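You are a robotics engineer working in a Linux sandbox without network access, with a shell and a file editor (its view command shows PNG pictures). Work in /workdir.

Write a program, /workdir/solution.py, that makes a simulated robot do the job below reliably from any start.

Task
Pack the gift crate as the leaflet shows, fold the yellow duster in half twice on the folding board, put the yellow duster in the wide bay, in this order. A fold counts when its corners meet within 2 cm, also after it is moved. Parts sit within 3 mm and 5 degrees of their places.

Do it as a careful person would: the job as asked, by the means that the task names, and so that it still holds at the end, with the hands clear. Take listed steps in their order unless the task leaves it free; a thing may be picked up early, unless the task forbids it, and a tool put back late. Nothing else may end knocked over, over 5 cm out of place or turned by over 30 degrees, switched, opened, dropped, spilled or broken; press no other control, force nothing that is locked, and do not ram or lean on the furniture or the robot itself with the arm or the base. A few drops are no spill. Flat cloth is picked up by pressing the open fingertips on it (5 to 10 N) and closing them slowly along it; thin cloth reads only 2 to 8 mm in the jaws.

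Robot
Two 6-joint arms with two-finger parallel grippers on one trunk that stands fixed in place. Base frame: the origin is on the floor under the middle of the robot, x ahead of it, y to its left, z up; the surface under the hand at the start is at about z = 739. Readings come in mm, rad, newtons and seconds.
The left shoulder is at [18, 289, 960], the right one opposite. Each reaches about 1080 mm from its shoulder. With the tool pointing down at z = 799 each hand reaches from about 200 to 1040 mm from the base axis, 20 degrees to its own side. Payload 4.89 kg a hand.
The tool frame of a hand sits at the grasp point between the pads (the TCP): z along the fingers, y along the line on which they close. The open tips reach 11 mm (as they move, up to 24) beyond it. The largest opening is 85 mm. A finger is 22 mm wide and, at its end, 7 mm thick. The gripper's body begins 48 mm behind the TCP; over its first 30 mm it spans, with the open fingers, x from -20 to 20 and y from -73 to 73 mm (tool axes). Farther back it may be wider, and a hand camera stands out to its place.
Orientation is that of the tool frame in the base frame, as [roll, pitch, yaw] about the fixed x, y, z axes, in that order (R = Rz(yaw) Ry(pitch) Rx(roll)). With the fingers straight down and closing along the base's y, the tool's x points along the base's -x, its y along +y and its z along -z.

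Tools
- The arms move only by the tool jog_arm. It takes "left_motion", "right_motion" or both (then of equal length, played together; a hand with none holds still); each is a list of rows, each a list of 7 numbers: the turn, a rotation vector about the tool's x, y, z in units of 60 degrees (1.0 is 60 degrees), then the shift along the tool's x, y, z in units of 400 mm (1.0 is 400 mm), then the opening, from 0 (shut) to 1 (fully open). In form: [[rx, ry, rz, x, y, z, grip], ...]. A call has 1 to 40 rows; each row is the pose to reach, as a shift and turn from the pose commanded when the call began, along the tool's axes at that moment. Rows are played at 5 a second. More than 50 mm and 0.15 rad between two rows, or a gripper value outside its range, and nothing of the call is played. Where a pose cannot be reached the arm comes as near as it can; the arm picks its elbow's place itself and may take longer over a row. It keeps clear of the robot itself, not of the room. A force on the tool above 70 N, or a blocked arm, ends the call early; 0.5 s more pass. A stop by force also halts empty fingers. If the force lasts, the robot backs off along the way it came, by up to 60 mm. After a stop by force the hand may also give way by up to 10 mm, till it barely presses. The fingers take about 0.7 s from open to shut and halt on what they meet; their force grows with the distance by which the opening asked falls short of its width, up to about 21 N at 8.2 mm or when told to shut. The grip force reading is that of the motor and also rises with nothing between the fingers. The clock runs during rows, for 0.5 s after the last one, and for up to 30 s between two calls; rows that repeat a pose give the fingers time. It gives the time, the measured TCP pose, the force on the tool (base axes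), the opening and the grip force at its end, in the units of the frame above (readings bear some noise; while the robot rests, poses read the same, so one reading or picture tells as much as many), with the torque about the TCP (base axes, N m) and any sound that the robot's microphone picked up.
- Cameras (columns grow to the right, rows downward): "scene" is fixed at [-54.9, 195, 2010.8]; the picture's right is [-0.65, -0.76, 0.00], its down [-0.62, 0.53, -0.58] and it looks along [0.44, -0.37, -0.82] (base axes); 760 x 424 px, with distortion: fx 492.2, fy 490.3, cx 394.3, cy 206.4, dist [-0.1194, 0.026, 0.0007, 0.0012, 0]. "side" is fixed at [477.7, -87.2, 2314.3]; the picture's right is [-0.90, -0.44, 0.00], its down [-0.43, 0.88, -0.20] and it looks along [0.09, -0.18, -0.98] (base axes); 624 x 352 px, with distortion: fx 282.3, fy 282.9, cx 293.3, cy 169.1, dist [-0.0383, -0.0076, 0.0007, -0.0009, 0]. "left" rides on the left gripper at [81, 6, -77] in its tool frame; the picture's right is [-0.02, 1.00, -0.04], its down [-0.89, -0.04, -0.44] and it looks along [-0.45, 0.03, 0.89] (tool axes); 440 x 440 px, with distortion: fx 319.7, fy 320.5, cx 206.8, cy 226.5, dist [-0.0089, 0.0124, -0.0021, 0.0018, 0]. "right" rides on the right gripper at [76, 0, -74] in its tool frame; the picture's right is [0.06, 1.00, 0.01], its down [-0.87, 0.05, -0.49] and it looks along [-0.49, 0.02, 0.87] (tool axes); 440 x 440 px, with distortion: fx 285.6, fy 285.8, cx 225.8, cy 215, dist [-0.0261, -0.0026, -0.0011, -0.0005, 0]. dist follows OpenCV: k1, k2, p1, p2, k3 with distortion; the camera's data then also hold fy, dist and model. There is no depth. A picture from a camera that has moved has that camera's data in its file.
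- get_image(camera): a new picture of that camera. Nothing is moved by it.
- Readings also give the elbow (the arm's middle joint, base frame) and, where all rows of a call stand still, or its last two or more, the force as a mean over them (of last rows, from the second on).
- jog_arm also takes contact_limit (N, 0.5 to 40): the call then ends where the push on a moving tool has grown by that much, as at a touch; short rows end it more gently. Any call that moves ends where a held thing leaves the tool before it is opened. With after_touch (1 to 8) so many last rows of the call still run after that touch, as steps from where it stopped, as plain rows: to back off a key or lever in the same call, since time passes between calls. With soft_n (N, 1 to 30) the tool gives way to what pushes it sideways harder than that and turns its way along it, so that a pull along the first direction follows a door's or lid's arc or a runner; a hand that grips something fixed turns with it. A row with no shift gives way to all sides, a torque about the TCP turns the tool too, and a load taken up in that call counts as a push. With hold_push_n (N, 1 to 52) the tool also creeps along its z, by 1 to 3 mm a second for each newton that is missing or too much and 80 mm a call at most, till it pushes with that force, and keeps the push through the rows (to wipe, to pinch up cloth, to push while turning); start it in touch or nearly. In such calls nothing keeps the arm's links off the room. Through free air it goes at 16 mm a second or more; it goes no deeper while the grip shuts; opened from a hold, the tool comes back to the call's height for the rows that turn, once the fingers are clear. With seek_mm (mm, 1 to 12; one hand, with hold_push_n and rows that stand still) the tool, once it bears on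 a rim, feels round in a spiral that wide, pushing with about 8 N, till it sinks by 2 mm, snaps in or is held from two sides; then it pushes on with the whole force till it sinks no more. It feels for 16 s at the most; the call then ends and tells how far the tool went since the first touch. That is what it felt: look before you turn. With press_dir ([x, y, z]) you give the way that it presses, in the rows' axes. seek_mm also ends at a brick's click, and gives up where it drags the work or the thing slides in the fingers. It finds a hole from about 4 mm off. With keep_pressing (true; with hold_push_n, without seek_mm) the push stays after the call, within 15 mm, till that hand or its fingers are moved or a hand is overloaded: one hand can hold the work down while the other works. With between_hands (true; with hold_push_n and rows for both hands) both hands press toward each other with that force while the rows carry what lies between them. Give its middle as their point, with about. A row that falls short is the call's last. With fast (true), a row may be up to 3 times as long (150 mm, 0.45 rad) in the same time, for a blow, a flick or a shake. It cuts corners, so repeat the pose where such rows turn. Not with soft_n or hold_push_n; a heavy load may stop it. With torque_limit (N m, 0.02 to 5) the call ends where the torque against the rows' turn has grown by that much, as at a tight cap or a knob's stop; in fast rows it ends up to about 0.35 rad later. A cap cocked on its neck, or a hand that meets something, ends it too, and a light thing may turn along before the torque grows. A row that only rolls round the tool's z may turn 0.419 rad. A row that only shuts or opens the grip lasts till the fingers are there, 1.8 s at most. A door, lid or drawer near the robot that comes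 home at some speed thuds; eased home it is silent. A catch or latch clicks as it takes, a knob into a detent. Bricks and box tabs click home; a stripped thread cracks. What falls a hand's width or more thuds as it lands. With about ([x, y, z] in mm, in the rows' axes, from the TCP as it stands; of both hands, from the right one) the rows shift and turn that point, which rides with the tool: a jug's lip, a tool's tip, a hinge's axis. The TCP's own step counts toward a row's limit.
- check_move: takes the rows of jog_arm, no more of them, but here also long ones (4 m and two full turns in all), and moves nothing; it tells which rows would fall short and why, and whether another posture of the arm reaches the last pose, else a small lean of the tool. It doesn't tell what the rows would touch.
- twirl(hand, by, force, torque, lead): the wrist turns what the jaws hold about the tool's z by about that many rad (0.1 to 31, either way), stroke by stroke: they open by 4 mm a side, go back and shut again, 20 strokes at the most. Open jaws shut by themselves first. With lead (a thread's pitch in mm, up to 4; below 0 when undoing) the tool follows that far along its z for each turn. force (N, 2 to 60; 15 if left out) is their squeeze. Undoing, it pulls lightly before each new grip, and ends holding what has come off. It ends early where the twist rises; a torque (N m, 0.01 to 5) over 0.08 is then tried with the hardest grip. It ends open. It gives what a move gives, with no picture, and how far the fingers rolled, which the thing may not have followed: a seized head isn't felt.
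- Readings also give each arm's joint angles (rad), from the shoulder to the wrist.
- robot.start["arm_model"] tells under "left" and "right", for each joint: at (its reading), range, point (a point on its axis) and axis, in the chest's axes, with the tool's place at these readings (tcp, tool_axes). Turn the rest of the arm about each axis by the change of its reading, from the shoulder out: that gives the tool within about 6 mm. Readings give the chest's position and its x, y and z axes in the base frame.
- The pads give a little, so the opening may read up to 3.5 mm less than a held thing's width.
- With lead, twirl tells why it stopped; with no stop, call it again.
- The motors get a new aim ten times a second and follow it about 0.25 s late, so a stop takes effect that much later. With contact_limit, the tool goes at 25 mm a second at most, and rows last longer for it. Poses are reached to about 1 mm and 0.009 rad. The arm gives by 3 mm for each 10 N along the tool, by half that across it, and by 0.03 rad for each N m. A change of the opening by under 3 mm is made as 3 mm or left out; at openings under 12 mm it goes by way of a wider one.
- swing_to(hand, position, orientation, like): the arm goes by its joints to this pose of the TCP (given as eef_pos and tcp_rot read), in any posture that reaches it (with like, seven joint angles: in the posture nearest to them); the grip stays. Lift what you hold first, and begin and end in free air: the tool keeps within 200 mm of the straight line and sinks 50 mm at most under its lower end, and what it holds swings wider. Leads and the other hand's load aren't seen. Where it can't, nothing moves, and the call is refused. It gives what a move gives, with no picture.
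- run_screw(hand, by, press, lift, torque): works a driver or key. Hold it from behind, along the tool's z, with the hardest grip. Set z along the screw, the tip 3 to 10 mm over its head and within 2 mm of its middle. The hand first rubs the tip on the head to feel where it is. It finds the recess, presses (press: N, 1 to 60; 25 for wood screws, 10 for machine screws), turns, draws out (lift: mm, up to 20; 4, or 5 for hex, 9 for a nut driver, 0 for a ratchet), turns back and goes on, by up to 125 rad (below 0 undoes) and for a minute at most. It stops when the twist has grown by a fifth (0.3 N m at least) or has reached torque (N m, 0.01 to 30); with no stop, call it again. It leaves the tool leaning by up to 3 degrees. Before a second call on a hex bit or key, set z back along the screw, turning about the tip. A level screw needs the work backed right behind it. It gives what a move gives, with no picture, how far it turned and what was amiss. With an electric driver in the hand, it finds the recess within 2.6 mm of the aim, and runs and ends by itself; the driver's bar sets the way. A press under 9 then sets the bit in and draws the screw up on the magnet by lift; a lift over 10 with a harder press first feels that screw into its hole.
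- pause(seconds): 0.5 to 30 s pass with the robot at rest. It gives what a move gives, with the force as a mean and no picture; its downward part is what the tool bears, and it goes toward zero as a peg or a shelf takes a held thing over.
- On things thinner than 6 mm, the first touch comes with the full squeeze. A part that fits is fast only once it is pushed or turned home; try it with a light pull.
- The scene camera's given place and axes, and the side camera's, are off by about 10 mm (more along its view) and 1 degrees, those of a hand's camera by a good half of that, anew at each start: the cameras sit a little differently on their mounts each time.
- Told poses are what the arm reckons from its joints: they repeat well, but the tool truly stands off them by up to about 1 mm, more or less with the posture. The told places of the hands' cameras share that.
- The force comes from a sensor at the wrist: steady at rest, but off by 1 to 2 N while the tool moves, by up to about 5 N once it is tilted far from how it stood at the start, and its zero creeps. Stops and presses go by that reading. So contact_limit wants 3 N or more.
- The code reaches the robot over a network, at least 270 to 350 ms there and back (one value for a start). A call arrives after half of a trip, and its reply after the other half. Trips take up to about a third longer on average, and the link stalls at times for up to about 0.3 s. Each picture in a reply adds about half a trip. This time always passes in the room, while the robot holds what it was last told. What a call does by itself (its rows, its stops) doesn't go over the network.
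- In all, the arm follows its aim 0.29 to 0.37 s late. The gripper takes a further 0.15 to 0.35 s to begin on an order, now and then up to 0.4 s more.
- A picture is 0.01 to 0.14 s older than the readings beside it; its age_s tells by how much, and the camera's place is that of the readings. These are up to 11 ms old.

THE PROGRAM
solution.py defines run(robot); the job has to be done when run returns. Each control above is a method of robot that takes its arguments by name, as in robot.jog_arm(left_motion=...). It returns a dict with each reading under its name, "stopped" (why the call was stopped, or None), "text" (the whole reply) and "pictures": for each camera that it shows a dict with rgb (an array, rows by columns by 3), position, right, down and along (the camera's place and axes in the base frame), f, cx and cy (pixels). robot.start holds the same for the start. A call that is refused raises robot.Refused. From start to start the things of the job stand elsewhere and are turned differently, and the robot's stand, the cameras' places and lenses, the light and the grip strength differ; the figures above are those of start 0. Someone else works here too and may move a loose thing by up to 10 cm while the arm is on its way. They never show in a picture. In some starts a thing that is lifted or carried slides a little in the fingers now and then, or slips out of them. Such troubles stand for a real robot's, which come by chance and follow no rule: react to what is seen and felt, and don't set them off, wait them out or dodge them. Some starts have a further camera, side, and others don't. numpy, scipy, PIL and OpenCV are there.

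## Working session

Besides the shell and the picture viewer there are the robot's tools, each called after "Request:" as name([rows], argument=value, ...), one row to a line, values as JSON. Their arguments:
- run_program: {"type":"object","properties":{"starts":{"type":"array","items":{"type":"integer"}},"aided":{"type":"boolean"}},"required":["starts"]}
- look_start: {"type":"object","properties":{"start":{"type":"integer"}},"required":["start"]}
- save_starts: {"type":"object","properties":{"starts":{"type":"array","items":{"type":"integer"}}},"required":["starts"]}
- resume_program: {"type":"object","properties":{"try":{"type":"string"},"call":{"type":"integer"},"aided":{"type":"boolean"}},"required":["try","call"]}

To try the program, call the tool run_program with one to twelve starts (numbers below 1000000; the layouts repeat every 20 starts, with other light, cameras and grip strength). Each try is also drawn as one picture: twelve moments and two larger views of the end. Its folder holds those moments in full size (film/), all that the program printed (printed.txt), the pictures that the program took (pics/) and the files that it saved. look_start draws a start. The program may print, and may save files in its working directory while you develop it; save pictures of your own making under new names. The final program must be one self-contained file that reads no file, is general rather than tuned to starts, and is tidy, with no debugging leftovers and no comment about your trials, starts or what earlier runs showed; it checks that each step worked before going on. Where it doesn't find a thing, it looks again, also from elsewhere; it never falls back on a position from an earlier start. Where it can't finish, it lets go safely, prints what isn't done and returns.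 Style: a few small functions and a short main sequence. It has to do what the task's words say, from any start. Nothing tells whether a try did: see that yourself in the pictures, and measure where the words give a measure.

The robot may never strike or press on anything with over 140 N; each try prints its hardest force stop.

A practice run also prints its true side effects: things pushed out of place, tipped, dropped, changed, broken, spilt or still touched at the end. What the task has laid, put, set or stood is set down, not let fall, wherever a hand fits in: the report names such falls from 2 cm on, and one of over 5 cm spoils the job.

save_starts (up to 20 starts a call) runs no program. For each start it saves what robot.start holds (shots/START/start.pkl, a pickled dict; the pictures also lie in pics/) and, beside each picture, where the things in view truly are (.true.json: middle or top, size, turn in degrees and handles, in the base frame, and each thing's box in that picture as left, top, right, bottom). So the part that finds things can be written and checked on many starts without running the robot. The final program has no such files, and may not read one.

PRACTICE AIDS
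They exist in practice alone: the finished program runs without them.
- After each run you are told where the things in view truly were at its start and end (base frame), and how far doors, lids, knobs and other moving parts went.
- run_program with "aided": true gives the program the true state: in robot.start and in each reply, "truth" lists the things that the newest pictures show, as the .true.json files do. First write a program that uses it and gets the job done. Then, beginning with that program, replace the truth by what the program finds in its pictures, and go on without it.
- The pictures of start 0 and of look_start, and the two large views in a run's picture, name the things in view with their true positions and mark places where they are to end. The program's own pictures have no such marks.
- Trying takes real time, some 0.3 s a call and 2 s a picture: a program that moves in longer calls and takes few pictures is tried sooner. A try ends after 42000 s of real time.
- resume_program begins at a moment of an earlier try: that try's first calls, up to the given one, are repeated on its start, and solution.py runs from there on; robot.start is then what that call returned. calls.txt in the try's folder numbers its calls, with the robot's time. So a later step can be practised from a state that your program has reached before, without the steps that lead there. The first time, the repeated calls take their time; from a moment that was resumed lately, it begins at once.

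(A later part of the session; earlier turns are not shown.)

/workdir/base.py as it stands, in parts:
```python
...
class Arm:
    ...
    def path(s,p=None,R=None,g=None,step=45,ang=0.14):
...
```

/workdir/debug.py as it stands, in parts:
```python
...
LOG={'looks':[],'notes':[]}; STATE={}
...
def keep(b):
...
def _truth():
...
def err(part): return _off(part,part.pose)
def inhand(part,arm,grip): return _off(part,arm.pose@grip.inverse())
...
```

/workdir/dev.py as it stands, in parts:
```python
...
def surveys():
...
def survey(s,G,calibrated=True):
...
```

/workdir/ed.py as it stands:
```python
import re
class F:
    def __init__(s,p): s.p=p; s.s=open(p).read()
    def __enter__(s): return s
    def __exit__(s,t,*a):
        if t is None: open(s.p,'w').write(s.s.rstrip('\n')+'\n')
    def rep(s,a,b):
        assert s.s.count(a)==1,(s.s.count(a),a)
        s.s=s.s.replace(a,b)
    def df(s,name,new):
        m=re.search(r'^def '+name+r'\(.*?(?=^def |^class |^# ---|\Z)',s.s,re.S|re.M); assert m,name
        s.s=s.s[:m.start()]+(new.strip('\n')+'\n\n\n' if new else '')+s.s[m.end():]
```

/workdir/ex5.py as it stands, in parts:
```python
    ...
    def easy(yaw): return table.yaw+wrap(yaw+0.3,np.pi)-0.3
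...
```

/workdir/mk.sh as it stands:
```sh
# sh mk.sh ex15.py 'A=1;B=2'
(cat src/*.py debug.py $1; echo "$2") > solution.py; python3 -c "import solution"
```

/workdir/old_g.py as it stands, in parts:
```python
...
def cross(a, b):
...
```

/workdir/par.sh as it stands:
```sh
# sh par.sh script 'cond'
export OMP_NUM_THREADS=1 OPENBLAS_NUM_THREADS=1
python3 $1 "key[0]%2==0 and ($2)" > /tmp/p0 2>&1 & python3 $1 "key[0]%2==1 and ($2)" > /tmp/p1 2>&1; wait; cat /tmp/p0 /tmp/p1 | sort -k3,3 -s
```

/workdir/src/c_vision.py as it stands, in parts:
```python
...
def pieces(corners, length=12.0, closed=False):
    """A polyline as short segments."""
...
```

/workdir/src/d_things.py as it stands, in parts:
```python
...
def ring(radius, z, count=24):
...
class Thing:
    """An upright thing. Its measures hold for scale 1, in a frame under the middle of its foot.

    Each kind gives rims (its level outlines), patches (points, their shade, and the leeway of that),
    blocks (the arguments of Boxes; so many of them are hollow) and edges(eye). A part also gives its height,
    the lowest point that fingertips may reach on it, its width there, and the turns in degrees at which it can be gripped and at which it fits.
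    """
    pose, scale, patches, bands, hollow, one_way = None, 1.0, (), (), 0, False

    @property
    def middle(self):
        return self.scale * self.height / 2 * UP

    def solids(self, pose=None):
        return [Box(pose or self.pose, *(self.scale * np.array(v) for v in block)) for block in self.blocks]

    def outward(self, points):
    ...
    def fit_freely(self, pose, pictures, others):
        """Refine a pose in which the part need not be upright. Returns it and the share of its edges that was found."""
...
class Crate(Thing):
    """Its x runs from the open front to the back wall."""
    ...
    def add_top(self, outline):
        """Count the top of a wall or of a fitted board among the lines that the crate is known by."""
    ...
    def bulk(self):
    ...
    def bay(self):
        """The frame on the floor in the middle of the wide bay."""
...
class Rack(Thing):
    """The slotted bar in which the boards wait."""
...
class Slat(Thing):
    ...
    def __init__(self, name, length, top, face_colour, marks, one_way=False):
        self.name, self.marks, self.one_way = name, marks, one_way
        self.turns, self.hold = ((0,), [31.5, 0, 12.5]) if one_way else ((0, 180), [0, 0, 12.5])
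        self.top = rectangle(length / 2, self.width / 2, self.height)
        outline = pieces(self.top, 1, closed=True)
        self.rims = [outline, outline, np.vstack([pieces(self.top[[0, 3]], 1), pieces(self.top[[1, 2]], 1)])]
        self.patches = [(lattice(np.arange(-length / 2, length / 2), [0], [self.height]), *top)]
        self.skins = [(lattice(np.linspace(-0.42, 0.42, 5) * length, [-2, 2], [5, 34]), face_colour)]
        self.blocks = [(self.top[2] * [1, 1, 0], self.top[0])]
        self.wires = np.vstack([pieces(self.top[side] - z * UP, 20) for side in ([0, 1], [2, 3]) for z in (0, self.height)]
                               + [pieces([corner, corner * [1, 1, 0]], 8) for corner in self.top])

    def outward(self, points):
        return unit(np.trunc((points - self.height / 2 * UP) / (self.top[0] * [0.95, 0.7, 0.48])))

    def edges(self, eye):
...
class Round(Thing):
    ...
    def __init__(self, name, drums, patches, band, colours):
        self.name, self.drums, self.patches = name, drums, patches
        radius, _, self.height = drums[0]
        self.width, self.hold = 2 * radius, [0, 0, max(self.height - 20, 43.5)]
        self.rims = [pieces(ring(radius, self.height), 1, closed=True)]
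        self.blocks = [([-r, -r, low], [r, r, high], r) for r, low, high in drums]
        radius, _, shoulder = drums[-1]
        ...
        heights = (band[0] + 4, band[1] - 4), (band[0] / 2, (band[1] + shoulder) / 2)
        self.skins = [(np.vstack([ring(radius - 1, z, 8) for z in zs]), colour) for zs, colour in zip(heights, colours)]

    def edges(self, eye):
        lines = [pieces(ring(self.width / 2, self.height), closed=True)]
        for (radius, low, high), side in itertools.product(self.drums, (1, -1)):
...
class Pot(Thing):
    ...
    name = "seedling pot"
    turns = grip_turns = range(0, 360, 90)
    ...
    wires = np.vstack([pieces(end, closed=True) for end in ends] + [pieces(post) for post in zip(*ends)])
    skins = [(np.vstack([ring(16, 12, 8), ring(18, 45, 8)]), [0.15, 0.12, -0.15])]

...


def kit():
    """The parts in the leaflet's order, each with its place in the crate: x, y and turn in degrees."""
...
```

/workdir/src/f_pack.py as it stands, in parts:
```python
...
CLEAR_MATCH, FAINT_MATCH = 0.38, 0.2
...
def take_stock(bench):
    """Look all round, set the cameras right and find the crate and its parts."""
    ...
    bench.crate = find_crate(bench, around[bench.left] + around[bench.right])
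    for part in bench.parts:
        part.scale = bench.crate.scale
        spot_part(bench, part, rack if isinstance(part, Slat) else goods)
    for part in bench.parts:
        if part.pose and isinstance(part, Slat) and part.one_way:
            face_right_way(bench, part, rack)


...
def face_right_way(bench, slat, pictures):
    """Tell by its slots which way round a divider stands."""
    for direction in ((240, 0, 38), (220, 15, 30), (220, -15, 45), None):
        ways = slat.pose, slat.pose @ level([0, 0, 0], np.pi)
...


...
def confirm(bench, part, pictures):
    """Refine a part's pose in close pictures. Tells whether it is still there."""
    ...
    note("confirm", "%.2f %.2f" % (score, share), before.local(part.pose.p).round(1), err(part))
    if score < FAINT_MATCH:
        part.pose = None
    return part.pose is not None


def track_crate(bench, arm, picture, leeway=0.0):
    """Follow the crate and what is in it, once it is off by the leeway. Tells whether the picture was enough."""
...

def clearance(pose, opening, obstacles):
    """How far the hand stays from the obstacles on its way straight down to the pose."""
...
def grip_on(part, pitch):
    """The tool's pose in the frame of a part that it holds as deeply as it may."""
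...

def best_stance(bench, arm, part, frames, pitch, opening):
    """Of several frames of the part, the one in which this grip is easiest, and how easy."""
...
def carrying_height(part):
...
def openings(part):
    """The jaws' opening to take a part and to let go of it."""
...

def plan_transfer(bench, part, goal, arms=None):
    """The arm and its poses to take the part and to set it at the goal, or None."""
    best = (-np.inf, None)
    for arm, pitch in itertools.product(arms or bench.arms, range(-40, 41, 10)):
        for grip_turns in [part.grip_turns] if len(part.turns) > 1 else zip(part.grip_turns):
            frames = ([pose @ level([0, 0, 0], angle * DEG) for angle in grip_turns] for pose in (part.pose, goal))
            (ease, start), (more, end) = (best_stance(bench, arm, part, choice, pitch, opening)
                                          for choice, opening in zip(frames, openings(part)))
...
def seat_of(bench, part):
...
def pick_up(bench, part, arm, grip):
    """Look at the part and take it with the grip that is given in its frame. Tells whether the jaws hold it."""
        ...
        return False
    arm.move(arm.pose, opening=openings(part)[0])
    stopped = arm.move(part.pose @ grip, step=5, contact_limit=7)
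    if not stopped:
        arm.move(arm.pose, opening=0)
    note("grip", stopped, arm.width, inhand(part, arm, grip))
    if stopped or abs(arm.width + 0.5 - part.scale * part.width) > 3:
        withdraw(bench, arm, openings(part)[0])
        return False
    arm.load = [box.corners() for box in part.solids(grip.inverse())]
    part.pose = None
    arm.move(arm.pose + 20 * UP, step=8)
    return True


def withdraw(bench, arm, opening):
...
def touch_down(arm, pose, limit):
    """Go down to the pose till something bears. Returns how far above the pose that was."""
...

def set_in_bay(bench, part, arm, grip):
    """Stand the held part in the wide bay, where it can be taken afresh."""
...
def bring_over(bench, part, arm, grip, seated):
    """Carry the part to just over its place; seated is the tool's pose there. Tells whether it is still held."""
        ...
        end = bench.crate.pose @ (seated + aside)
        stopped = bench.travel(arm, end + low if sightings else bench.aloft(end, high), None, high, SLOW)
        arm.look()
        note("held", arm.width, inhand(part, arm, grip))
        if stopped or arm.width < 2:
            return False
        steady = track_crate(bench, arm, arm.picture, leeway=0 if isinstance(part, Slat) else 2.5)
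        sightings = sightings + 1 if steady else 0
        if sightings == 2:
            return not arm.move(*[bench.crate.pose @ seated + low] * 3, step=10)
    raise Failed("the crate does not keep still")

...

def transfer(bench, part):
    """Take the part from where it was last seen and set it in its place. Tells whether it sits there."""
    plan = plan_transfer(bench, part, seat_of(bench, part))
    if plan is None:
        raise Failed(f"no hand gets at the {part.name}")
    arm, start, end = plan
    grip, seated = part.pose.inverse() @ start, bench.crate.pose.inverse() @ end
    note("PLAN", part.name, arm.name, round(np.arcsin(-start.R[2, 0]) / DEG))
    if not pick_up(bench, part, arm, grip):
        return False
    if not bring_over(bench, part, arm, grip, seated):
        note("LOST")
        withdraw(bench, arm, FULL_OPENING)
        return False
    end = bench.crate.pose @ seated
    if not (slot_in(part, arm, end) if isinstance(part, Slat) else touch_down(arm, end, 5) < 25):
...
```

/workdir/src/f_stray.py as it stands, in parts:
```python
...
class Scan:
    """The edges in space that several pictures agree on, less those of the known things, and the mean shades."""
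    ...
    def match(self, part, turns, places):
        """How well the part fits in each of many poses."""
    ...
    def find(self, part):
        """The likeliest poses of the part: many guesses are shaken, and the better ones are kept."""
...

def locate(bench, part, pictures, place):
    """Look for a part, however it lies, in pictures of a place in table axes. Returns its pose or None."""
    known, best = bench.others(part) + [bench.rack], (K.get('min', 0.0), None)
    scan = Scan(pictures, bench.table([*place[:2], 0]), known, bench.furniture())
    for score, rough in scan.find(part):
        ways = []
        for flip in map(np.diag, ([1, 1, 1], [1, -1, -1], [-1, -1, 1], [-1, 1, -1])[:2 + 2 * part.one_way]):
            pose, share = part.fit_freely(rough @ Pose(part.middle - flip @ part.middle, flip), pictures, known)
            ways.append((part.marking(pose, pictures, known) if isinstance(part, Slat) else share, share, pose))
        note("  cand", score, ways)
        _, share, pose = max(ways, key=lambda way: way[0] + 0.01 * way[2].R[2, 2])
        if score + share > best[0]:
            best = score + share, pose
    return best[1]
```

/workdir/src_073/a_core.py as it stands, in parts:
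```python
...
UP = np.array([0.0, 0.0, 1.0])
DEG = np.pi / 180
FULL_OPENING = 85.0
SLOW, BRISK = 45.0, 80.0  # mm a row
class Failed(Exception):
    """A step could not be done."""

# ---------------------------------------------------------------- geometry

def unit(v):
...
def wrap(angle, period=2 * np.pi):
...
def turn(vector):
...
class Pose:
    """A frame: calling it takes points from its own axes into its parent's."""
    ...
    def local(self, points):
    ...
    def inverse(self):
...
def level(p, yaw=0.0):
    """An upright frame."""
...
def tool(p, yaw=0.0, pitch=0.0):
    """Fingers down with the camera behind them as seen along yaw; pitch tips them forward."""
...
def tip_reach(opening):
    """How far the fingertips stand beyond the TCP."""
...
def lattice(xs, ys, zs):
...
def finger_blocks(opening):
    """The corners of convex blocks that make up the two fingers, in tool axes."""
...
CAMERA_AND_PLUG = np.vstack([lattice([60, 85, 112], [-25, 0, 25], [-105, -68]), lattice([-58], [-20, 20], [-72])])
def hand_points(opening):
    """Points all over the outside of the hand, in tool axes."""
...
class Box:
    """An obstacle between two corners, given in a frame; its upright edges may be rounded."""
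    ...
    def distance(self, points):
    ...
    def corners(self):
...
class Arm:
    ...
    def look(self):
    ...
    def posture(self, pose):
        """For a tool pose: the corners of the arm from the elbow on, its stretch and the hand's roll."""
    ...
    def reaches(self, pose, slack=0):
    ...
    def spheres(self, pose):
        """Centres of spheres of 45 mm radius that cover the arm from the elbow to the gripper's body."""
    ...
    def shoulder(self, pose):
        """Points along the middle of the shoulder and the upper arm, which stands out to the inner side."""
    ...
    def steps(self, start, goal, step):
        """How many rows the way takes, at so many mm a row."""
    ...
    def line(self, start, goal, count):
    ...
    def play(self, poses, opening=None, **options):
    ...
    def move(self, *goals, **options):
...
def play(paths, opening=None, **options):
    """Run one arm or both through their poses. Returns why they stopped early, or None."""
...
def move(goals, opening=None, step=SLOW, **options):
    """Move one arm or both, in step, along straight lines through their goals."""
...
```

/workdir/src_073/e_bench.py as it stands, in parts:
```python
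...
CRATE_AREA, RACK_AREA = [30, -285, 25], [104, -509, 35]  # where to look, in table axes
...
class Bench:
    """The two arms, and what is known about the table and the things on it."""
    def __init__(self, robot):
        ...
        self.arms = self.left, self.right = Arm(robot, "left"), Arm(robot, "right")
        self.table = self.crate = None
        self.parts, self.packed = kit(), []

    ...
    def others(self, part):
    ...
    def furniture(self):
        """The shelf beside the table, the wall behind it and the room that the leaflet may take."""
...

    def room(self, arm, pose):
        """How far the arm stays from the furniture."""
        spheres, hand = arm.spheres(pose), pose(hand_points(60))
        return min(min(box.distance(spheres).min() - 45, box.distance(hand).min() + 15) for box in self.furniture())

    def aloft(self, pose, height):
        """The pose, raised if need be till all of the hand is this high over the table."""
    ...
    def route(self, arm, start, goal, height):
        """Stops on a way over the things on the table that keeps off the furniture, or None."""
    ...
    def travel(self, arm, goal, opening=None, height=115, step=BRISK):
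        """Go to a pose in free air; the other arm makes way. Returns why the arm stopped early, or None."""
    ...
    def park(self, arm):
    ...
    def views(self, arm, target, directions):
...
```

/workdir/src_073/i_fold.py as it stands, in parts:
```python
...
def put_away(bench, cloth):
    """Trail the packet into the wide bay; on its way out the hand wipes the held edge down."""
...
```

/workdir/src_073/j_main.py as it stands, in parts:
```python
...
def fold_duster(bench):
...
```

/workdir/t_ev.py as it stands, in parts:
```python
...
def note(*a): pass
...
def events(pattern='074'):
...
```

```bash
cd /workdir && python3 - <<'EOF'
from ed import F
with F('src/d_things.py') as f:
    f.rep('''    pose, scale, patches, bands, hollow, one_way = None, 1.0, (), (), 0, False
''','''    pose, last_place, scale, patches, bands, hollow, one_way = None, None, 1.0, (), (), 0, False

    def lose(self, place):
        self.pose, self.last_place = None, place
''')
    f.rep('''                               + [pieces([corner, corner * [1, 1, 0]], 8) for corner in self.top])
''','''                               + [pieces([corner, corner * [1, 1, 0]], 8) for corner in self.top])
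        ways = (0, self.width, 0), (90, self.height, 0), (70, self.height, 4), (110, self.height, 4)
        self.pinches = [([x, 0, self.height / 2], [roll + over, 0, 0], width, cost + abs(x) / 25)
                        for x in range(-48, 49, 24) for roll, width, cost in ways for over in (0, 180)]
''')
    f.rep('''for zs, colour in zip(heights, colours)]
''','''for zs, colour in zip(heights, colours)]
        self.pinches = [([0, 0, z], [0, 0, angle], 2 * r, abs(z - 25) / 12)
                        for r, low, high in drums for z in np.arange(low + 9, high - 6, 14) for angle in self.turns]
''')
    f.rep('''    skins = [(np.vstack([ring(16, 12''','''    pinches = [([0, 0, z], [0, 0, angle], 37 + z / 7, abs(z - 25) / 12) for angle in turns for z in (12, 25, 45)]
    skins = [(np.vstack([ring(16, 12''')
with F('src/e_bench.py') as f:
    f.rep("self.table = self.crate = None","self.table = self.front = self.crate = self.duster = None")
    f.rep("self.parts, self.packed = kit(), []","self.parts, self.packed, self.rack = kit(), [], Rack()")
with F('src/f_pack.py') as f:
    f.rep('''    for part in bench.parts:
        part.scale = bench.crate.scale
''','''    bench.rack.pose, bench.rack.scale = bench.table @ level([*RACK_AREA[:2], 0]), bench.crate.scale
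    for part in bench.parts:
        part.scale = bench.crate.scale
''')
    f.rep("if part.pose and isinstance(part, Slat) and part.one_way:","if part.pose and part.one_way:")
    f.rep('''    for direction in ((240, 0, 38), (220, 15, 30), (220, -15, 45), None):''','''    yaw = 30 + wrap((slat.pose.yaw - bench.table.yaw) / DEG + 60, 180)
    for direction in ((240, yaw, 38), (220, yaw + 15, 30), (220, yaw - 15, 45), None):''')
    f.df('search','')
    f.rep('''    if score < FAINT_MATCH:
        part.pose = None
''','''    if score < FAINT_MATCH:
        part.lose(before.p)
''')
    f.df('clearance','''
def clearance(pose, opening, obstacles, way):
    """How far the hand stays from the obstacles as it comes straight to the pose from that way."""
    points = pose(hand_points(opening)) + np.arange(0, 61, 12)[:, None, None] * way
    return min(box.distance(points).min() for box in obstacles)


def ease_of(bench, arm, part, pose, opening, obstacles, way=UP, least_gap=0):
    """How easily the arm takes or sets down a part in this pose."""
    over = bench.aloft(pose, carrying_height(part))
    if arm.reaches(pose) and arm.reaches(over):
        room, gap = min(bench.room(arm, pose), bench.room(arm, over)), clearance(pose, opening, obstacles, way)
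        if room > 22 and gap > least_gap:
            _, stretch, roll = arm.posture(pose)
            return 2 * min(gap, 3 * gap, 5) + min(room, 60) / 10 - abs(roll) - max(stretch - 760, 0) / 20
    return -np.inf
''')
    f.df('best_stance','''
def best_stance(bench, arm, part, frames, grip, opening):
    """Of several frames of the part, the one in which this grip is easiest, and how easy."""
    obstacles = [box for other in bench.others(part) for box in other.solids()]
    return max(((ease_of(bench, arm, part, frame @ grip, opening, obstacles), frame) for frame in frames), key=first)
''')
    f.rep("best_stance(bench, arm, part, choice, pitch, opening)","best_stance(bench, arm, part, choice, grip_on(part, pitch), opening)")
    f.rep('''    arm.move(arm.pose, opening=openings(part)[0])
    stopped = arm.move(part.pose @ grip, step=5, contact_limit=7)
    if not stopped:
        arm.move(arm.pose, opening=0)
    note("grip", stopped, arm.width, inhand(part, arm, grip))
    if stopped or abs(arm.width + 0.5 - part.scale * part.width) > 3:
        withdraw(bench, arm, openings(part)[0])
        return False
    arm.load = [box.corners() for box in part.solids(grip.inverse())]
    part.pose = None
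    arm.move(arm.pose + 20 * UP, step=8)
    return True
''','''    arm.move(arm.pose, opening=openings(part)[0])
    stopped = arm.move(part.pose @ grip, step=5, contact_limit=7)
    if not stopped:
        arm.move(arm.pose, opening=0)
    note("grip", stopped, arm.width, inhand(part, arm, grip))
    part.lose(arm.pose.p)
    if stopped or abs(arm.width + 0.5 - part.scale * part.width) > 3 or arm.move(arm.pose + 20 * UP, step=8):
        withdraw(bench, arm, openings(part)[0])
        return False
    arm.load = [box.corners() for box in part.solids(grip.inverse())]
    return True
''')
    f.df('set_in_bay','''
def carry(bench, part, arm, goal, height):
    """Travel with a part. If it slips out, the hand lets go and the part is lost there. Tells whether it is held."""
    if bench.travel(arm, goal, None, height, SLOW) or arm.width < 2:
        note("LOST")
        part.lose(arm.pose.p)
        withdraw(bench, arm, FULL_OPENING)
    return bool(arm.load)


def place_in_bay(bench, part, arm, grip):
    """The frame in which the arm can stand the part in the wide bay, or None."""
    frames = [bench.crate.bay() @ level([-8, 0, 0], angle * DEG) for angle in part.grip_turns]
    ease, frame = best_stance(bench, arm, part, frames, grip, arm.width + 16)
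    return frame if ease > -np.inf and grip.R[2, 2] < -0.7 else None


def set_in_bay(bench, part, arm, grip):
    """Stand the held part in the wide bay, where it can be taken afresh."""
    frame, width, high = place_in_bay(bench, part, arm, grip), arm.width, carrying_height(part)
    if frame is None:
        raise Failed(f"the {part.name} cannot be set down")
    if carry(bench, part, arm, bench.aloft(frame @ grip, high), high):
        if touch_down(arm, frame @ grip, 15) > 3:
            arm.move(arm.pose, opening=width + 7)
            touch_down(arm, frame @ grip + 4 * UP, 8)
            arm.move(arm.pose, opening=0)
        part.pose = frame
        withdraw(bench, arm, width + 16)
''')
    f.rep('''        stopped = bench.travel(arm, end + low if sightings else bench.aloft(end, high), None, high, SLOW)
        arm.look()
        note("held", arm.width, inhand(part, arm, grip))
        if stopped or arm.width < 2:
            return False
        steady = track_crate(bench, arm, arm.picture, leeway=0 if isinstance(part, Slat) else 2.5)
        sightings = sightings + 1 if steady else 0
        if sightings == 2:
            return not arm.move(*[bench.crate.pose @ seated + low] * 3, step=10)
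''','''        if not carry(bench, part, arm, end + low if sightings else bench.aloft(end, high), high):
            return False
        steady = track_crate(bench, arm, arm.look(), leeway=0 if isinstance(part, Slat) else 2.5)
        note("held", arm.width, inhand(part, arm, grip))
        sightings = sightings + 1 if steady else 0
        if sightings == 2:
            arm.move(*[bench.crate.pose @ seated + low] * 3, step=10)
            return still_held(bench, part, arm)
''')
    f.rep('''def carry(bench, part, arm, goal, height):
    """Travel with a part. If it slips out, the hand lets go and the part is lost there. Tells whether it is held."""
    if bench.travel(arm, goal, None, height, SLOW) or arm.width < 2:
        note("LOST")
        part.lose(arm.pose.p)
        withdraw(bench, arm, FULL_OPENING)
    return bool(arm.load)
''','''def still_held(bench, part, arm):
    """Whether the jaws hold the part; if not, it is lost from here."""
    if arm.reply["stopped"]:
        arm.move(arm.pose, arm.pose, arm.pose)
    if arm.width < 2:
        note("LOST")
        part.lose(arm.pose.p)
        withdraw(bench, arm, 15)
    return bool(arm.load)


def carry(bench, part, arm, goal, height):
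    """Travel with a part. Tells whether it is still held."""
    for _ in range(3):
        stopped = bench.travel(arm, goal, None, height, SLOW)
        if not still_held(bench, part, arm):
            return False
        if not stopped:
            return True
    raise Failed(f"the way of the {part.name} is blocked")
''')
    f.rep('''    if not pick_up(bench, part, arm, grip):
        return False
    if not bring_over(bench, part, arm, grip, seated):
        note("LOST")
        withdraw(bench, arm, FULL_OPENING)
        return False
''','''    if not (pick_up(bench, part, arm, grip) and bring_over(bench, part, arm, grip, seated)):
        return False
''')
    f.rep('''def transfer(bench, part):
    """Take the part from where it was last seen and set it in its place. Tells whether it sits there."""
    plan = plan_transfer(bench, part, seat_of(bench, part))
    if plan is None:
        raise Failed(f"no hand gets at the {part.name}")
    arm, start, end = plan
''','''def transfer(bench, part, arm, start, end):
    """Take the part from where it was last seen and set it in its place. Tells whether it sits there."""
''')
    f.rep('''def plan_transfer(bench, part, goal, arms=None):
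    """The arm and its poses to take the part and to set it at the goal, or None."""
    best = (-np.inf, None)
    for arm, pitch in itertools.product(arms or bench.arms, range(-40, 41, 10)):''','''def plan_transfer(bench, part):
    """The arm and its poses to take the upright part and to set it in its place, or None."""
    best, goal = (-np.inf, None), seat_of(bench, part)
    for arm, pitch in itertools.product(bench.arms, range(-40, 41, 10)):''')
    f.df('pack','')
with F('src/a_core.py') as f:
    f.rep('''# ---------------------------------------------------------------- geometry
''','''def first(items):
    return items[0]


# ---------------------------------------------------------------- geometry
''')
with F('src/f_stray.py') as f:
    f.df('locate','''
def locate(bench, part, pictures, place):
    """Look for a part, however it lies, in pictures of a place in table axes. Returns its pose or None."""
    known, found = bench.others(part) + [bench.rack], [(0, None)]
    scan = Scan(pictures, bench.table([*place[:2], 0]), known, bench.furniture())
    flips = [np.diag(signs) for signs in ([1, 1, 1], [1, -1, -1], [-1, -1, 1], [-1, 1, -1])[:2 + 2 * part.one_way]]
    for (score, rough), flip in itertools.product(scan.find(part), flips):
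        pose, share = part.fit_freely(rough @ Pose(part.middle - flip @ part.middle, flip), pictures, known)
        marking = np.clip(part.marking(pose, pictures, known), 0, 4) if isinstance(part, Slat) else 0
        merit = share + 3 * scan.match(part, pose.R[None], pose.p[None])[0] + 0.2 * marking ** 0.5 + 0.05 * pose.R[2, 2]
        if score > 0.12 and share > 0.6:
            found.append((merit, pose))
    note("  cand", found)
    return max(found, key=first)[1]


def stand_level(bench, part, pictures):
    """Take a part for upright if it nearly is, at the height of the table or of the crate's or the rack's floor."""
    pose = part.pose
    foot = pose(2 * part.middle) - 2 * part.middle
    floors = bench.crate.pose.p[2] + np.array([0, part.scale * Crate.FLOOR])
    if pose.R[2, 2] > np.cos(20 * DEG) and np.abs(floors - foot[2]).min() < 3.5:
        raised = min(bench.crate.bulk().distance(foot + 10 * UP), bench.rack.solids()[0].distance(foot + 10 * UP) - 5) < 0
        part.pose = level([*foot[:2], floors[int(raised)]], pose.yaw)
        if confirm(bench, part, pictures) and part.one_way:
            face_right_way(bench, part, pictures)
    part.pose = part.pose or pose


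def search(bench, part):
    """Find a lost part: round where it was last known to be, and then all over this end of the table."""
    last = [] if part.last_place is None else [bench.table.local(part.last_place)]
    for place in last + [[-20, -520], [-20, -290], [170, -540], [0, -40]]:
        pictures = []
        for arm in sorted(bench.arms, key=bench.parked):
            ahead = bench.ahead(arm, bench.table([*place[:2], 0]))
            directions = (-100, 20), (-50, 28), (0, 0), (0, 35), (50, 28), (100, 20)
            pictures += bench.views(arm, [*place[:2], 20], [(325, ahead + yaw, slant) for yaw, slant in directions])
        part.pose = locate(bench, part, pictures, place) if len(pictures) > 2 else None
        if part.pose:
            note("FOUND", part.name, round(np.degrees(np.arccos(part.pose.R[2, 2]))), err(part))
            return stand_level(bench, part, pictures)
    raise Failed(f"the {part.name} is not to be found")


# ---------------------------------------------------------------- standing a fallen part up again

HANDOVER_HEIGHT = 170


def plan_pinch(bench, part):
    """The arm, its grip and the width there, to take the part however it lies."""
    obstacles = [box for other in bench.others(part) + [bench.rack] for box in other.solids()]
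    obstacles.append(Box(bench.crate.pose, [-900, -900, -50], [900, 900, -1]))
    plans = [(-np.inf, None)]
    for (point, axes, width, cost), pitch, past in itertools.product(part.pinches, range(0, 360, 15), (3, 9)):
        width *= part.scale
        grip = (Pose(part.scale * np.array(point), turn(np.radians(axes))) @ tool([0, 0, 0], 0, pitch * DEG)
                @ Pose([0, 0, past - tip_reach(width)]))
        pose = part.pose @ grip
        cost += 25 * (1 + pose.R[2, 2]) - past / 3 - 5 * (grip.R[2, 2] < -0.8)
        for arm in bench.arms if pose.R[2, 2] < -0.6 else ():
            ease = ease_of(bench, arm, part, pose, width + 12, obstacles, -pose.R[:, 2], least_gap=-8)
            plans.append((ease - cost, (arm, grip, width)))
    note("PINCH", round(max(plans, key=first)[0], 1))
    return max(plans, key=first)[1]


def second_grip(part, grip, width):
    """The grip from the part's top that stays clearest of the hand that holds it."""
    blocks = finger_blocks(width + 16) + [CAMERA_AND_PLUG, lattice([-45, 45], [-45, 45], [-250, -66])]
    holder = [Box(grip, block.min(0), block.max(0)) for block in blocks]
    shifts = np.arange(-50, 51, 10) - part.hold[0] if isinstance(part, Slat) else [0]
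    grips = [level([0, 0, 0], angle * DEG) @ (grip_on(part, pitch) + [part.scale * x, 0, 0])
             for angle in part.grip_turns for x in shifts for pitch in (0, -20, 20)]
    gaps = [clearance(other, part.scale * part.width + 26, holder, -other.R[:, 2]) for other in grips]
    _, gap, other = max(((min(gap, 14) - abs(other.p[0]) / 10 - 50 * other.R[2, 2], gap, other)
                         for gap, other in zip(gaps, grips)), key=first)
    note("  second", round(gap, 1), other.p)
    return other


def meeting_places(bench, part, grips):
    """Poses of the part over the table in which both arms can hold it, the easiest first."""
    left, right = (grips[arm].R[:, 2] for arm in bench.arms)
    up, across = -unit(left + right), unit(right - left)
    axes = np.array([np.cross(across, up), across, up])
    places = []
    for x, y, yaw, tip in itertools.product((-60, 0, 60), range(-500, -99, 50), range(-40, 41, 20), (-20, 0, 20)):
        turned = turn(UP * yaw * DEG) @ turn([0, tip * DEG, 0]) @ axes
        place = Pose(bench.table([x, y, HANDOVER_HEIGHT]) - turned @ part.middle, turned)
        poses = {arm: place @ grips[arm] for arm in bench.arms}
        if all(arm.reaches(pose @ Pose([0, 0, -back])) and bench.room(arm, pose @ Pose([0, 0, -back])) > 30
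               for arm, pose in poses.items() for back in (0, 90)):
            apart = cdist(*(np.vstack([arm.shoulder(pose), arm.spheres(pose)]) for arm, pose in poses.items())).min()
            cost = (abs(yaw) + abs(tip) + abs(y + 285) / 5 + abs(place.p[1]) / 5) / 10
            places.append((min(apart, 150) / 5 - cost, place))
    return [place for _, place in sorted(places, key=first, reverse=True)]


def hand_over(bench, part, giver, grip):
    """The other hand takes the part by its top. Returns its grip, or None if the part is lost."""
    taker, opening = bench.other(giver), part.scale * part.width + 26
    grips = {giver: grip, taker: second_grip(part, grip, giver.width)}
    place = next(iter(meeting_places(bench, part, grips)), None)
    if place is None:
        raise Failed(f"the {part.name} cannot be stood up")
    waiting = {arm: place @ grips[arm] @ Pose([0, 0, -90]) for arm in bench.arms}
    if not carry(bench, part, giver, waiting[giver], HANDOVER_HEIGHT):
        return None
    taker.move(*bench.route(taker, taker.pose, waiting[taker], HANDOVER_HEIGHT) or [waiting[taker]], opening=opening)
    giver.move(place @ grip, step=20)
    if not still_held(bench, part, giver):
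        return None
    note("  meet", inhand(part, giver, grip)); taker.look()
    if taker.move(place @ grips[taker], step=5, contact_limit=10) and np.linalg.norm(taker.pose.p - place(grips[taker].p)) > 8:
        taker.move(waiting[taker], step=20)
        raise Failed(f"the {part.name} cannot be passed from hand to hand")
    taker.move(taker.pose, opening=0)
    giver.move(giver.pose, opening=giver.width + 16)
    giver.move(waiting[giver], step=20)
    giver.move(giver.pose, opening=FULL_OPENING)
    giver.load, taker.load = [], [box.corners() for box in part.solids(grips[taker].inverse())]
    note("  taken", taker.width, inhand(part, taker, grips[taker])); taker.look()
    bench.park(giver)
    return grips[taker]


def stand_up(bench, part):
    """Take a part that lies or cannot be carried straight to its place, and stand it in the wide bay."""
    plan = plan_pinch(bench, part)
    if plan is None:
        raise Failed(f"no hand gets at the {part.name}")
    arm, grip, width = plan
    pose = part.pose @ grip
    part.lose(pose.p)
    bench.travel(arm, pose @ Pose([0, 0, -70]), width + 12, 105, SLOW)
    arm.move(pose, step=5, contact_limit=7)
    arm.move(arm.pose, opening=0)
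    note("  pinched", arm.name, round(width, 1), arm.width, pose.local(arm.pose.p), pose.R[2, 2].round(2), grip.p, inhand(part, arm, grip)); arm.look()
    if abs(arm.width - width + 1) > 5 or arm.move(pose @ Pose([0, 0, -30]) + 30 * UP, step=8, contact_limit=15):
        return withdraw(bench, arm, width + 12)
    arm.load = [box.corners() for box in part.solids(grip.inverse())]
    if place_in_bay(bench, part, arm, grip) is None:
        arm, grip = bench.other(arm), hand_over(bench, part, arm, grip)
    if grip:
        set_in_bay(bench, part, arm, grip)


def pack(bench, part):
    for _ in range(8):
        if part.pose is None:
            search(bench, part)
        plan = part.pose.R[2, 2] > 1 - 1e-9 and plan_transfer(bench, part)
        if not plan:
            stand_up(bench, part)
        elif transfer(bench, part, *plan):
            bench.packed.append(part)
            part.pose = seat_of(bench, part)
            if isinstance(part, Slat):
                bench.crate.add_top(bench.crate.pose.local(part.pose(part.scale * part.top)) / part.scale)
            return
    raise Failed(f"the {part.name} does not go in")
''')
EOF
cat > t_pin.py <<'EOF'
import t_ev
from t_ev import *
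np.set_printoptions(precision=0,suppress=True)
for key,k,load in events():
    f=f'cal/true_{key[0]}_{key[1]}.pkl'
    if not eval(sys.argv[1]) or not os.path.exists(f): continue
    b,part,pics,T,e=load(vars(t_ev)); part.pose=Pose(*pickle.load(open(f,'rb'))); out=[]; t_ev.note=lambda *a:out.append(a[1:]); t=time.time()
    if T['tilt'] in(0,180): continue
    pl=plan_pinch(b,part)
    if not pl: print(key,part.name[:5],'NONE'); continue
    arm,grip,w=pl; pose=part.pose@grip; arm.width=w; part.pose=None; s='direct'
    if place_in_bay(b,part,arm,grip) is None:
        g={arm:grip,b.other(arm):second_grip(part,grip,w)}; M=meeting_places(b,part,g); s=(len(M),M and b.table.local(M[0](part.middle)))
    print(key,part.name[:5],'t',T['tilt'],arm.name,'w%d'%w,'lean%d'%np.degrees(np.arccos(-pose.R[2,2])),grip.p,*[x for o in out for x in o],s,'%.0fs'%(time.time()-t))
EOF
sh par.sh t_pin.py 1 | sed 's/array//'
```

```text
(2, 1) feed  t 61 left w21 lean31 [ 0. 10. 95.] 12.9 direct 2s
(11, 1) feed  t 27 right w23 lean4 [-2. -7. 97.] 18.8 direct 4s
(6, 0) long  t 90 left w42 lean1 [ 52. -13.  21.] 15.9 13.4 [ 0.  0. 37.] (272, ([ -60., -250.,  170.])) 2s
(8, 0) long  NONE
(3, 0) long  t 88 right w37 lean1 [ 3. 13. 19.] 18.0 19.3 [-47.   0.  36.] (170, ([  -0., -400.,  170.])) 3s
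(5, 0) long  NONE
(0, 4) name  t 93 right w38 lean12 [-30.  11.  19.] 16.4 18.3 [20.  0. 36.] (177, ([ -60., -250.,  170.])) 2s
(2, 4) name  t 90 left w37 lean1 [-0. 19. 19.] 4.9 13.4 [-44.   0.  38.] (200, ([ -60., -450.,  170.])) 2s
(4, 4) name  t 89 right w39 lean4 [ 3. 12. 20.] 18.2 13.0 [-41.   0.  37.] (175, ([ -60., -250.,  170.])) 2s
(8, 4) name  t 25 left w5 lean5 [ 7.  0. 34.] 22.9 direct 1s
(10, 4) name  t 13 left w5 lean1 [ 4.  0. 35.] 22.8 direct 0s
(3, 4) name  t 88 right w37 lean4 [ 26. -13.  19.] 17.1 13.8 [-19.   0.  36.] (215, ([ -60., -300.,  170.])) 2s
(5, 4) name  t 21 right w5 lean6 [ 4.  0. 35.] 22.8 direct 1s
(9, 4) name  t 93 right w38 lean6 [ -3. -13.  19.] 17.9 21.7 [50.  0. 36.] (283, ([ -60., -300.,  170.])) 2s
(11, 4) name  t 16 right w5 lean1 [ 4.  0. 35.] 23.2 direct 0s
(4, 1) oil b t 90 right w37 lean6 [ 9.  9. 24.] 18.5 27.7 [ 0.  0. 92.] (209, ([ -60., -250.,  170.])) 3s
(6, 3) oil b t 54 left w39 lean24 [-3.  6. 52.] 20.1 direct 3s
(1, 2) oil b t 90 right w38 lean6 [-9.  9. 24.] 18.6 27.8 [ 0.  0. 93.] (183, ([ -60., -250.,  170.])) 3s
(7, 2) oil b t 90 left w37 lean19 [-13.  13.  19.] -6.4 37.7 [ 0.  0. 92.] (192, ([ -60., -250.,  170.])) 3s
(0, 3) seedl t 47 right w43 lean17 [ 0.  6. 56.] 20.4 direct 0s
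(2, 2) seedl t 86 right w39 lean4 [13.  0. 24.] 18.6 12.2 [ 0.  0. 64.] (224, ([ -60., -300.,  170.])) 1s
(10, 2) seedl t 86 left w43 lean20 [12. -0. 24.] 13.7 14.4 [ 0.  0. 68.] (215, ([   0., -300.,  170.])) 1s
(3, 1) seedl t 86 right w36 lean21 [19.  0.  6.] 3.3 24.3 [ 0.  0. 63.] (206, ([ -60., -300.,  170.])) 1s
(5, 1) seedl t 49 left w42 lean32 [ 6. -0. 37.] 19.9 direct 0s
(9, 1) seedl t 88 right w40 lean6 [ -0. -13.  25.] 17.7 12.9 [ 0.  0. 65.] (247, ([ -60., -300.,  170.])) 1s
(11, 3) seedl t 43 right w46 lean14 [-6.  0. 59.] 20.5 direct 0s
(2, 0) short t 90 left w37 lean1 [ 23. -19.  19.] 6.7 13.5 [-29.   0.  36.] (232, ([ -60., -300.,  170.])) 2s
(10, 0) short t 90 left w42 lean0 [-26.  19.  21.] -4.6 19.3 [32.  0. 37.] (161, ([ -60., -350.,  170.])) 2s
(1, 0) short t 24 left w5 lean22 [-21.   0.  35.] 21.1 direct 1s
(7, 0) short t 90 right w40 lean1 [49. 13. 20.] 16.1 20.6 [-10.   0.  37.] (140, ([ -60., -250.,  170.])) 2s
(11, 0) short t 28 left w5 lean25 [30.  0. 35.] 20.5 direct 1s
(0, 1) twine t 90 left w41 lean7 [  3. -12.  23.] 17.8 14.5 [ 0.  0. 65.] (238, ([ -60., -300.,  170.])) 3s
(2, 3) twine t 90 left w40 lean1 [-3. 12. 22.] 18.6 14.0 [ 0.  0. 64.] (294, ([ -60., -300.,  170.])) 4s
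(8, 1) twine t 93 right w45 lean6 [-10.   6.  25.] 18.3 17.6 [ 0.  0. 69.] (246, ([ -60., -300.,  170.])) 3s
(10, 3) twine t 90 right w44 lean37 [ 5. 17. 30.] -8.5 13.1 [ 0.  0. 68.] (276, ([ -60., -300.,  170.])) 3s
(3, 2) twine t 90 left w39 lean37 [ 13. -13.  48.] -1.8 1.9 [ 0.  0. 63.] (215, ([ -60., -300.,  170.])) 3s
(9, 2) twine t 90 right w41 lean5 [ -3. -12.  23.] 17.7 14.6 [ 0.  0. 65.] (246, ([ -60., -300.,  170.])) 3s
(8, 3) wax j t 89 left w47 lean31 [17. -5. 10.] 11.0 29.7 [ 0.  0. 69.] (293, ([ -60., -300.,  170.])) 3s
(1, 3) wax j t 89 right w45 lean8 [-9. -9. 24.] 16.7 16.3 [ 0.  0. 67.] (241, ([ -60., -250.,  170.])) 2s
```

```bash
cd /workdir && cat > /tmp/a.py <<'EOF'
import sys; sys.path.insert(0,'/workdir')
from t_ev import *
np.set_printoptions(precision=0,suppress=True)
for s,d in sorted(surveys().items()):
    T=json.load(open(d+'/survey.json'))['truth']; b=get(T,'folding')[0]; F=level(np.add(b['top'],[0,0,-5]),np.radians(b['yaw']+90)); l=get(T,'leaflet')
    if l and s<20:
        l=l[0]; L=F.inverse()@level(l['centre'],np.radians(l['yaw']+90)); w,dp,h=l['size']; print(s,L([-dp/2,-w/2,-h/2]),round(L.yaw/DEG),end=' | ')
EOF
python3 /tmp/a.py; python3 - <<'EOF'
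import sys; sys.path.insert(0,'/workdir')
from ed import F
with F('/workdir/src/e_bench.py') as f:
    f.rep('''    def room(self, arm, pose):
        """How far the arm stays from the furniture."""''','''    def room(self, arm, pose, leeway=15):
        """How far the arm stays from the furniture; the hand has some leeway."""''')
    f.rep('''        return min(min(box.distance(spheres).min() - 45, box.distance(hand).min() + 15) for box in self.furniture())''','''        return min(min(box.distance(spheres).min() - 45, box.distance(hand).min() + leeway) for box in self.furniture())''')
with F('/workdir/src/f_pack.py') as f:
    f.rep('''        room, gap = min(bench.room(arm, pose), bench.room(arm, over)), clearance(pose, opening, obstacles, way)
''','''        room = min(bench.room(arm, pose, 15 - 4 * least_gap), bench.room(arm, over))
        gap = clearance(pose, opening, obstacles, way)
''')
EOF
echo; sh par.sh t_pin.py 'key in [(5,0),(8,0)]'
```

```text
0 [ 260. -589.   -0.] 5 | 1 [ 259. -516.    0.] 5 | 2 [ 194. -499.    0.] -7 | 3 [ 267. -518.    0.] 8 | 4 [ 279. -529.    0.] 10 | 5 [ 261. -554.    0.] -1 | 6 [ 238. -553.    0.] -7 | 7 [ 205. -466.    1.] -10 | 8 [ 241. -625.    0.] 5 | 9 [ 270. -544.    0.] 3 | 10 [ 201. -485.    0.] 1 | 11 [ 233. -502.   -1.] -4 | 12 [ 271. -488.    0.] 7 | 13 [ 233. -619.    0.] 5 | 14 [ 224. -502.   -0.] -4 | 
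(8, 0) long  t 119 left w42 lean9 [53. 17. 15.] 6.6 16.4 [ 0.  0. 38.] (224, array([ -60., -300.,  170.])) 1s
(5, 0) long  t 118 left w41 lean30 [-16.  15.  15.] 3.1 16.4 [53.  0. 37.] (215, array([ -60., -300.,  170.])) 1s
```

```bash
cd /workdir && python3 - <<'EOF'
from ed import F
with F('/workdir/src/f_stray.py') as f:
    f.rep('''    bench.travel(arm, pose @ Pose([0, 0, -70]), width + 12, 105, SLOW)
    arm.move(pose, step=5, contact_limit=7)
''','''    bench.travel(arm, bench.aloft(pose, carrying_height(part)), width + 12, 105, SLOW)
    arm.move(pose @ Pose([0, 0, -60]), pose, step=5, contact_limit=7)
''')
EOF
cat > ex32.py <<'EOF'

def drop(b,part,rng):
    plan=plan_transfer(b,part)
    if not plan: return True
    arm,start,end=plan; grip=part.pose.inverse()@start
    if not pick_up(b,part,arm,grip): return True
    high=carrying_height(part); poses=[arm.pose]
    for g in b.route(arm,arm.pose,b.aloft(end,high),high): poses+=arm.line(poses[-1],g,arm.steps(poses[-1],g,SLOW))
    poses=poses[1:]+[poses[-1]]*3; k=int(rng.integers(1,len(poses)-3)); poses=poses[:k+3]
    arm.play(poses,np.r_[np.zeros(k),[part.width*part.scale+9]*3]); part.lose(arm.pose.p); note('DROP',part.name)
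    withdraw(b,arm,FULL_OPENING); arm.move(*[arm.pose]*10); arm.look()
    return not any(t['centre'][2]<700 for t in _truth() if part.name.split()[0] in t['name'] and 'centre' in t)
_locate=locate; EV=[]
def locate(b,part,pictures,place):
    P=list(b.parts)
    for l in LOG['looks'][-len(pictures):]: l['tag']=len(EV)
    EV.append({'part':P.index(part),'lost':b.table([*place[:2],0]).tolist(),'packed':min(4,len(b.packed)),'things':[None if t.pose is None else [t.pose.p.tolist(),t.pose.R.tolist()] for t in [b.crate]+P]})
    _json.dump(EV,open('events.json','w')); _json.dump(LOG,open('log.json','w')); return _locate(b,part,pictures,place)
K={}
@guarded
def run(robot):
    b=Bench(robot); take_stock(b); keep(b); rng=np.random.default_rng(int(b.left.picture.focal[0]*1000)); P=list(b.parts)
    for i,p in enumerate(P):
        if i not in WHICH: continue
        try:
            if p.pose and rng.random()<CHANCE and not drop(b,p,rng): note('FLOOR'); continue
            pack(b,p)
        except Failed as e:
            note('FAILED',e)
            for a in b.arms:
                if a.load: withdraw(b,a,85)
    keep(b); note('PACKED'); STATE['eye']=b.arms
    if CLOTH: put_away(b,fold_duster(b)); note('END',*gaps())
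EOF
sh mk.sh ex32.py 'WHICH=(0,1,4,7,9);CHANCE=1;CLOTH=0'
cat > rsum.py <<'EOF'
import glob,sys,re
pat=sys.argv[2] if len(sys.argv)>2 else 'DROP|FOUND|PINCH|pinched|meet|taken|LOST|FAILED|CRASH|FLOOR|!!|BLOCKED'
for d in sorted(glob.glob(f'runs/{sys.argv[1]}*/notes.txt')):
    print('\n==',d[5:-10],end='')
    for l in open(d):
        if re.search(pat,l): print(('\n'+l.split()[0] if 'DROP' in l else ' |'),' '.join(l.split()[1:])[:170],end='')
EOF
```

```text
(no output)
```

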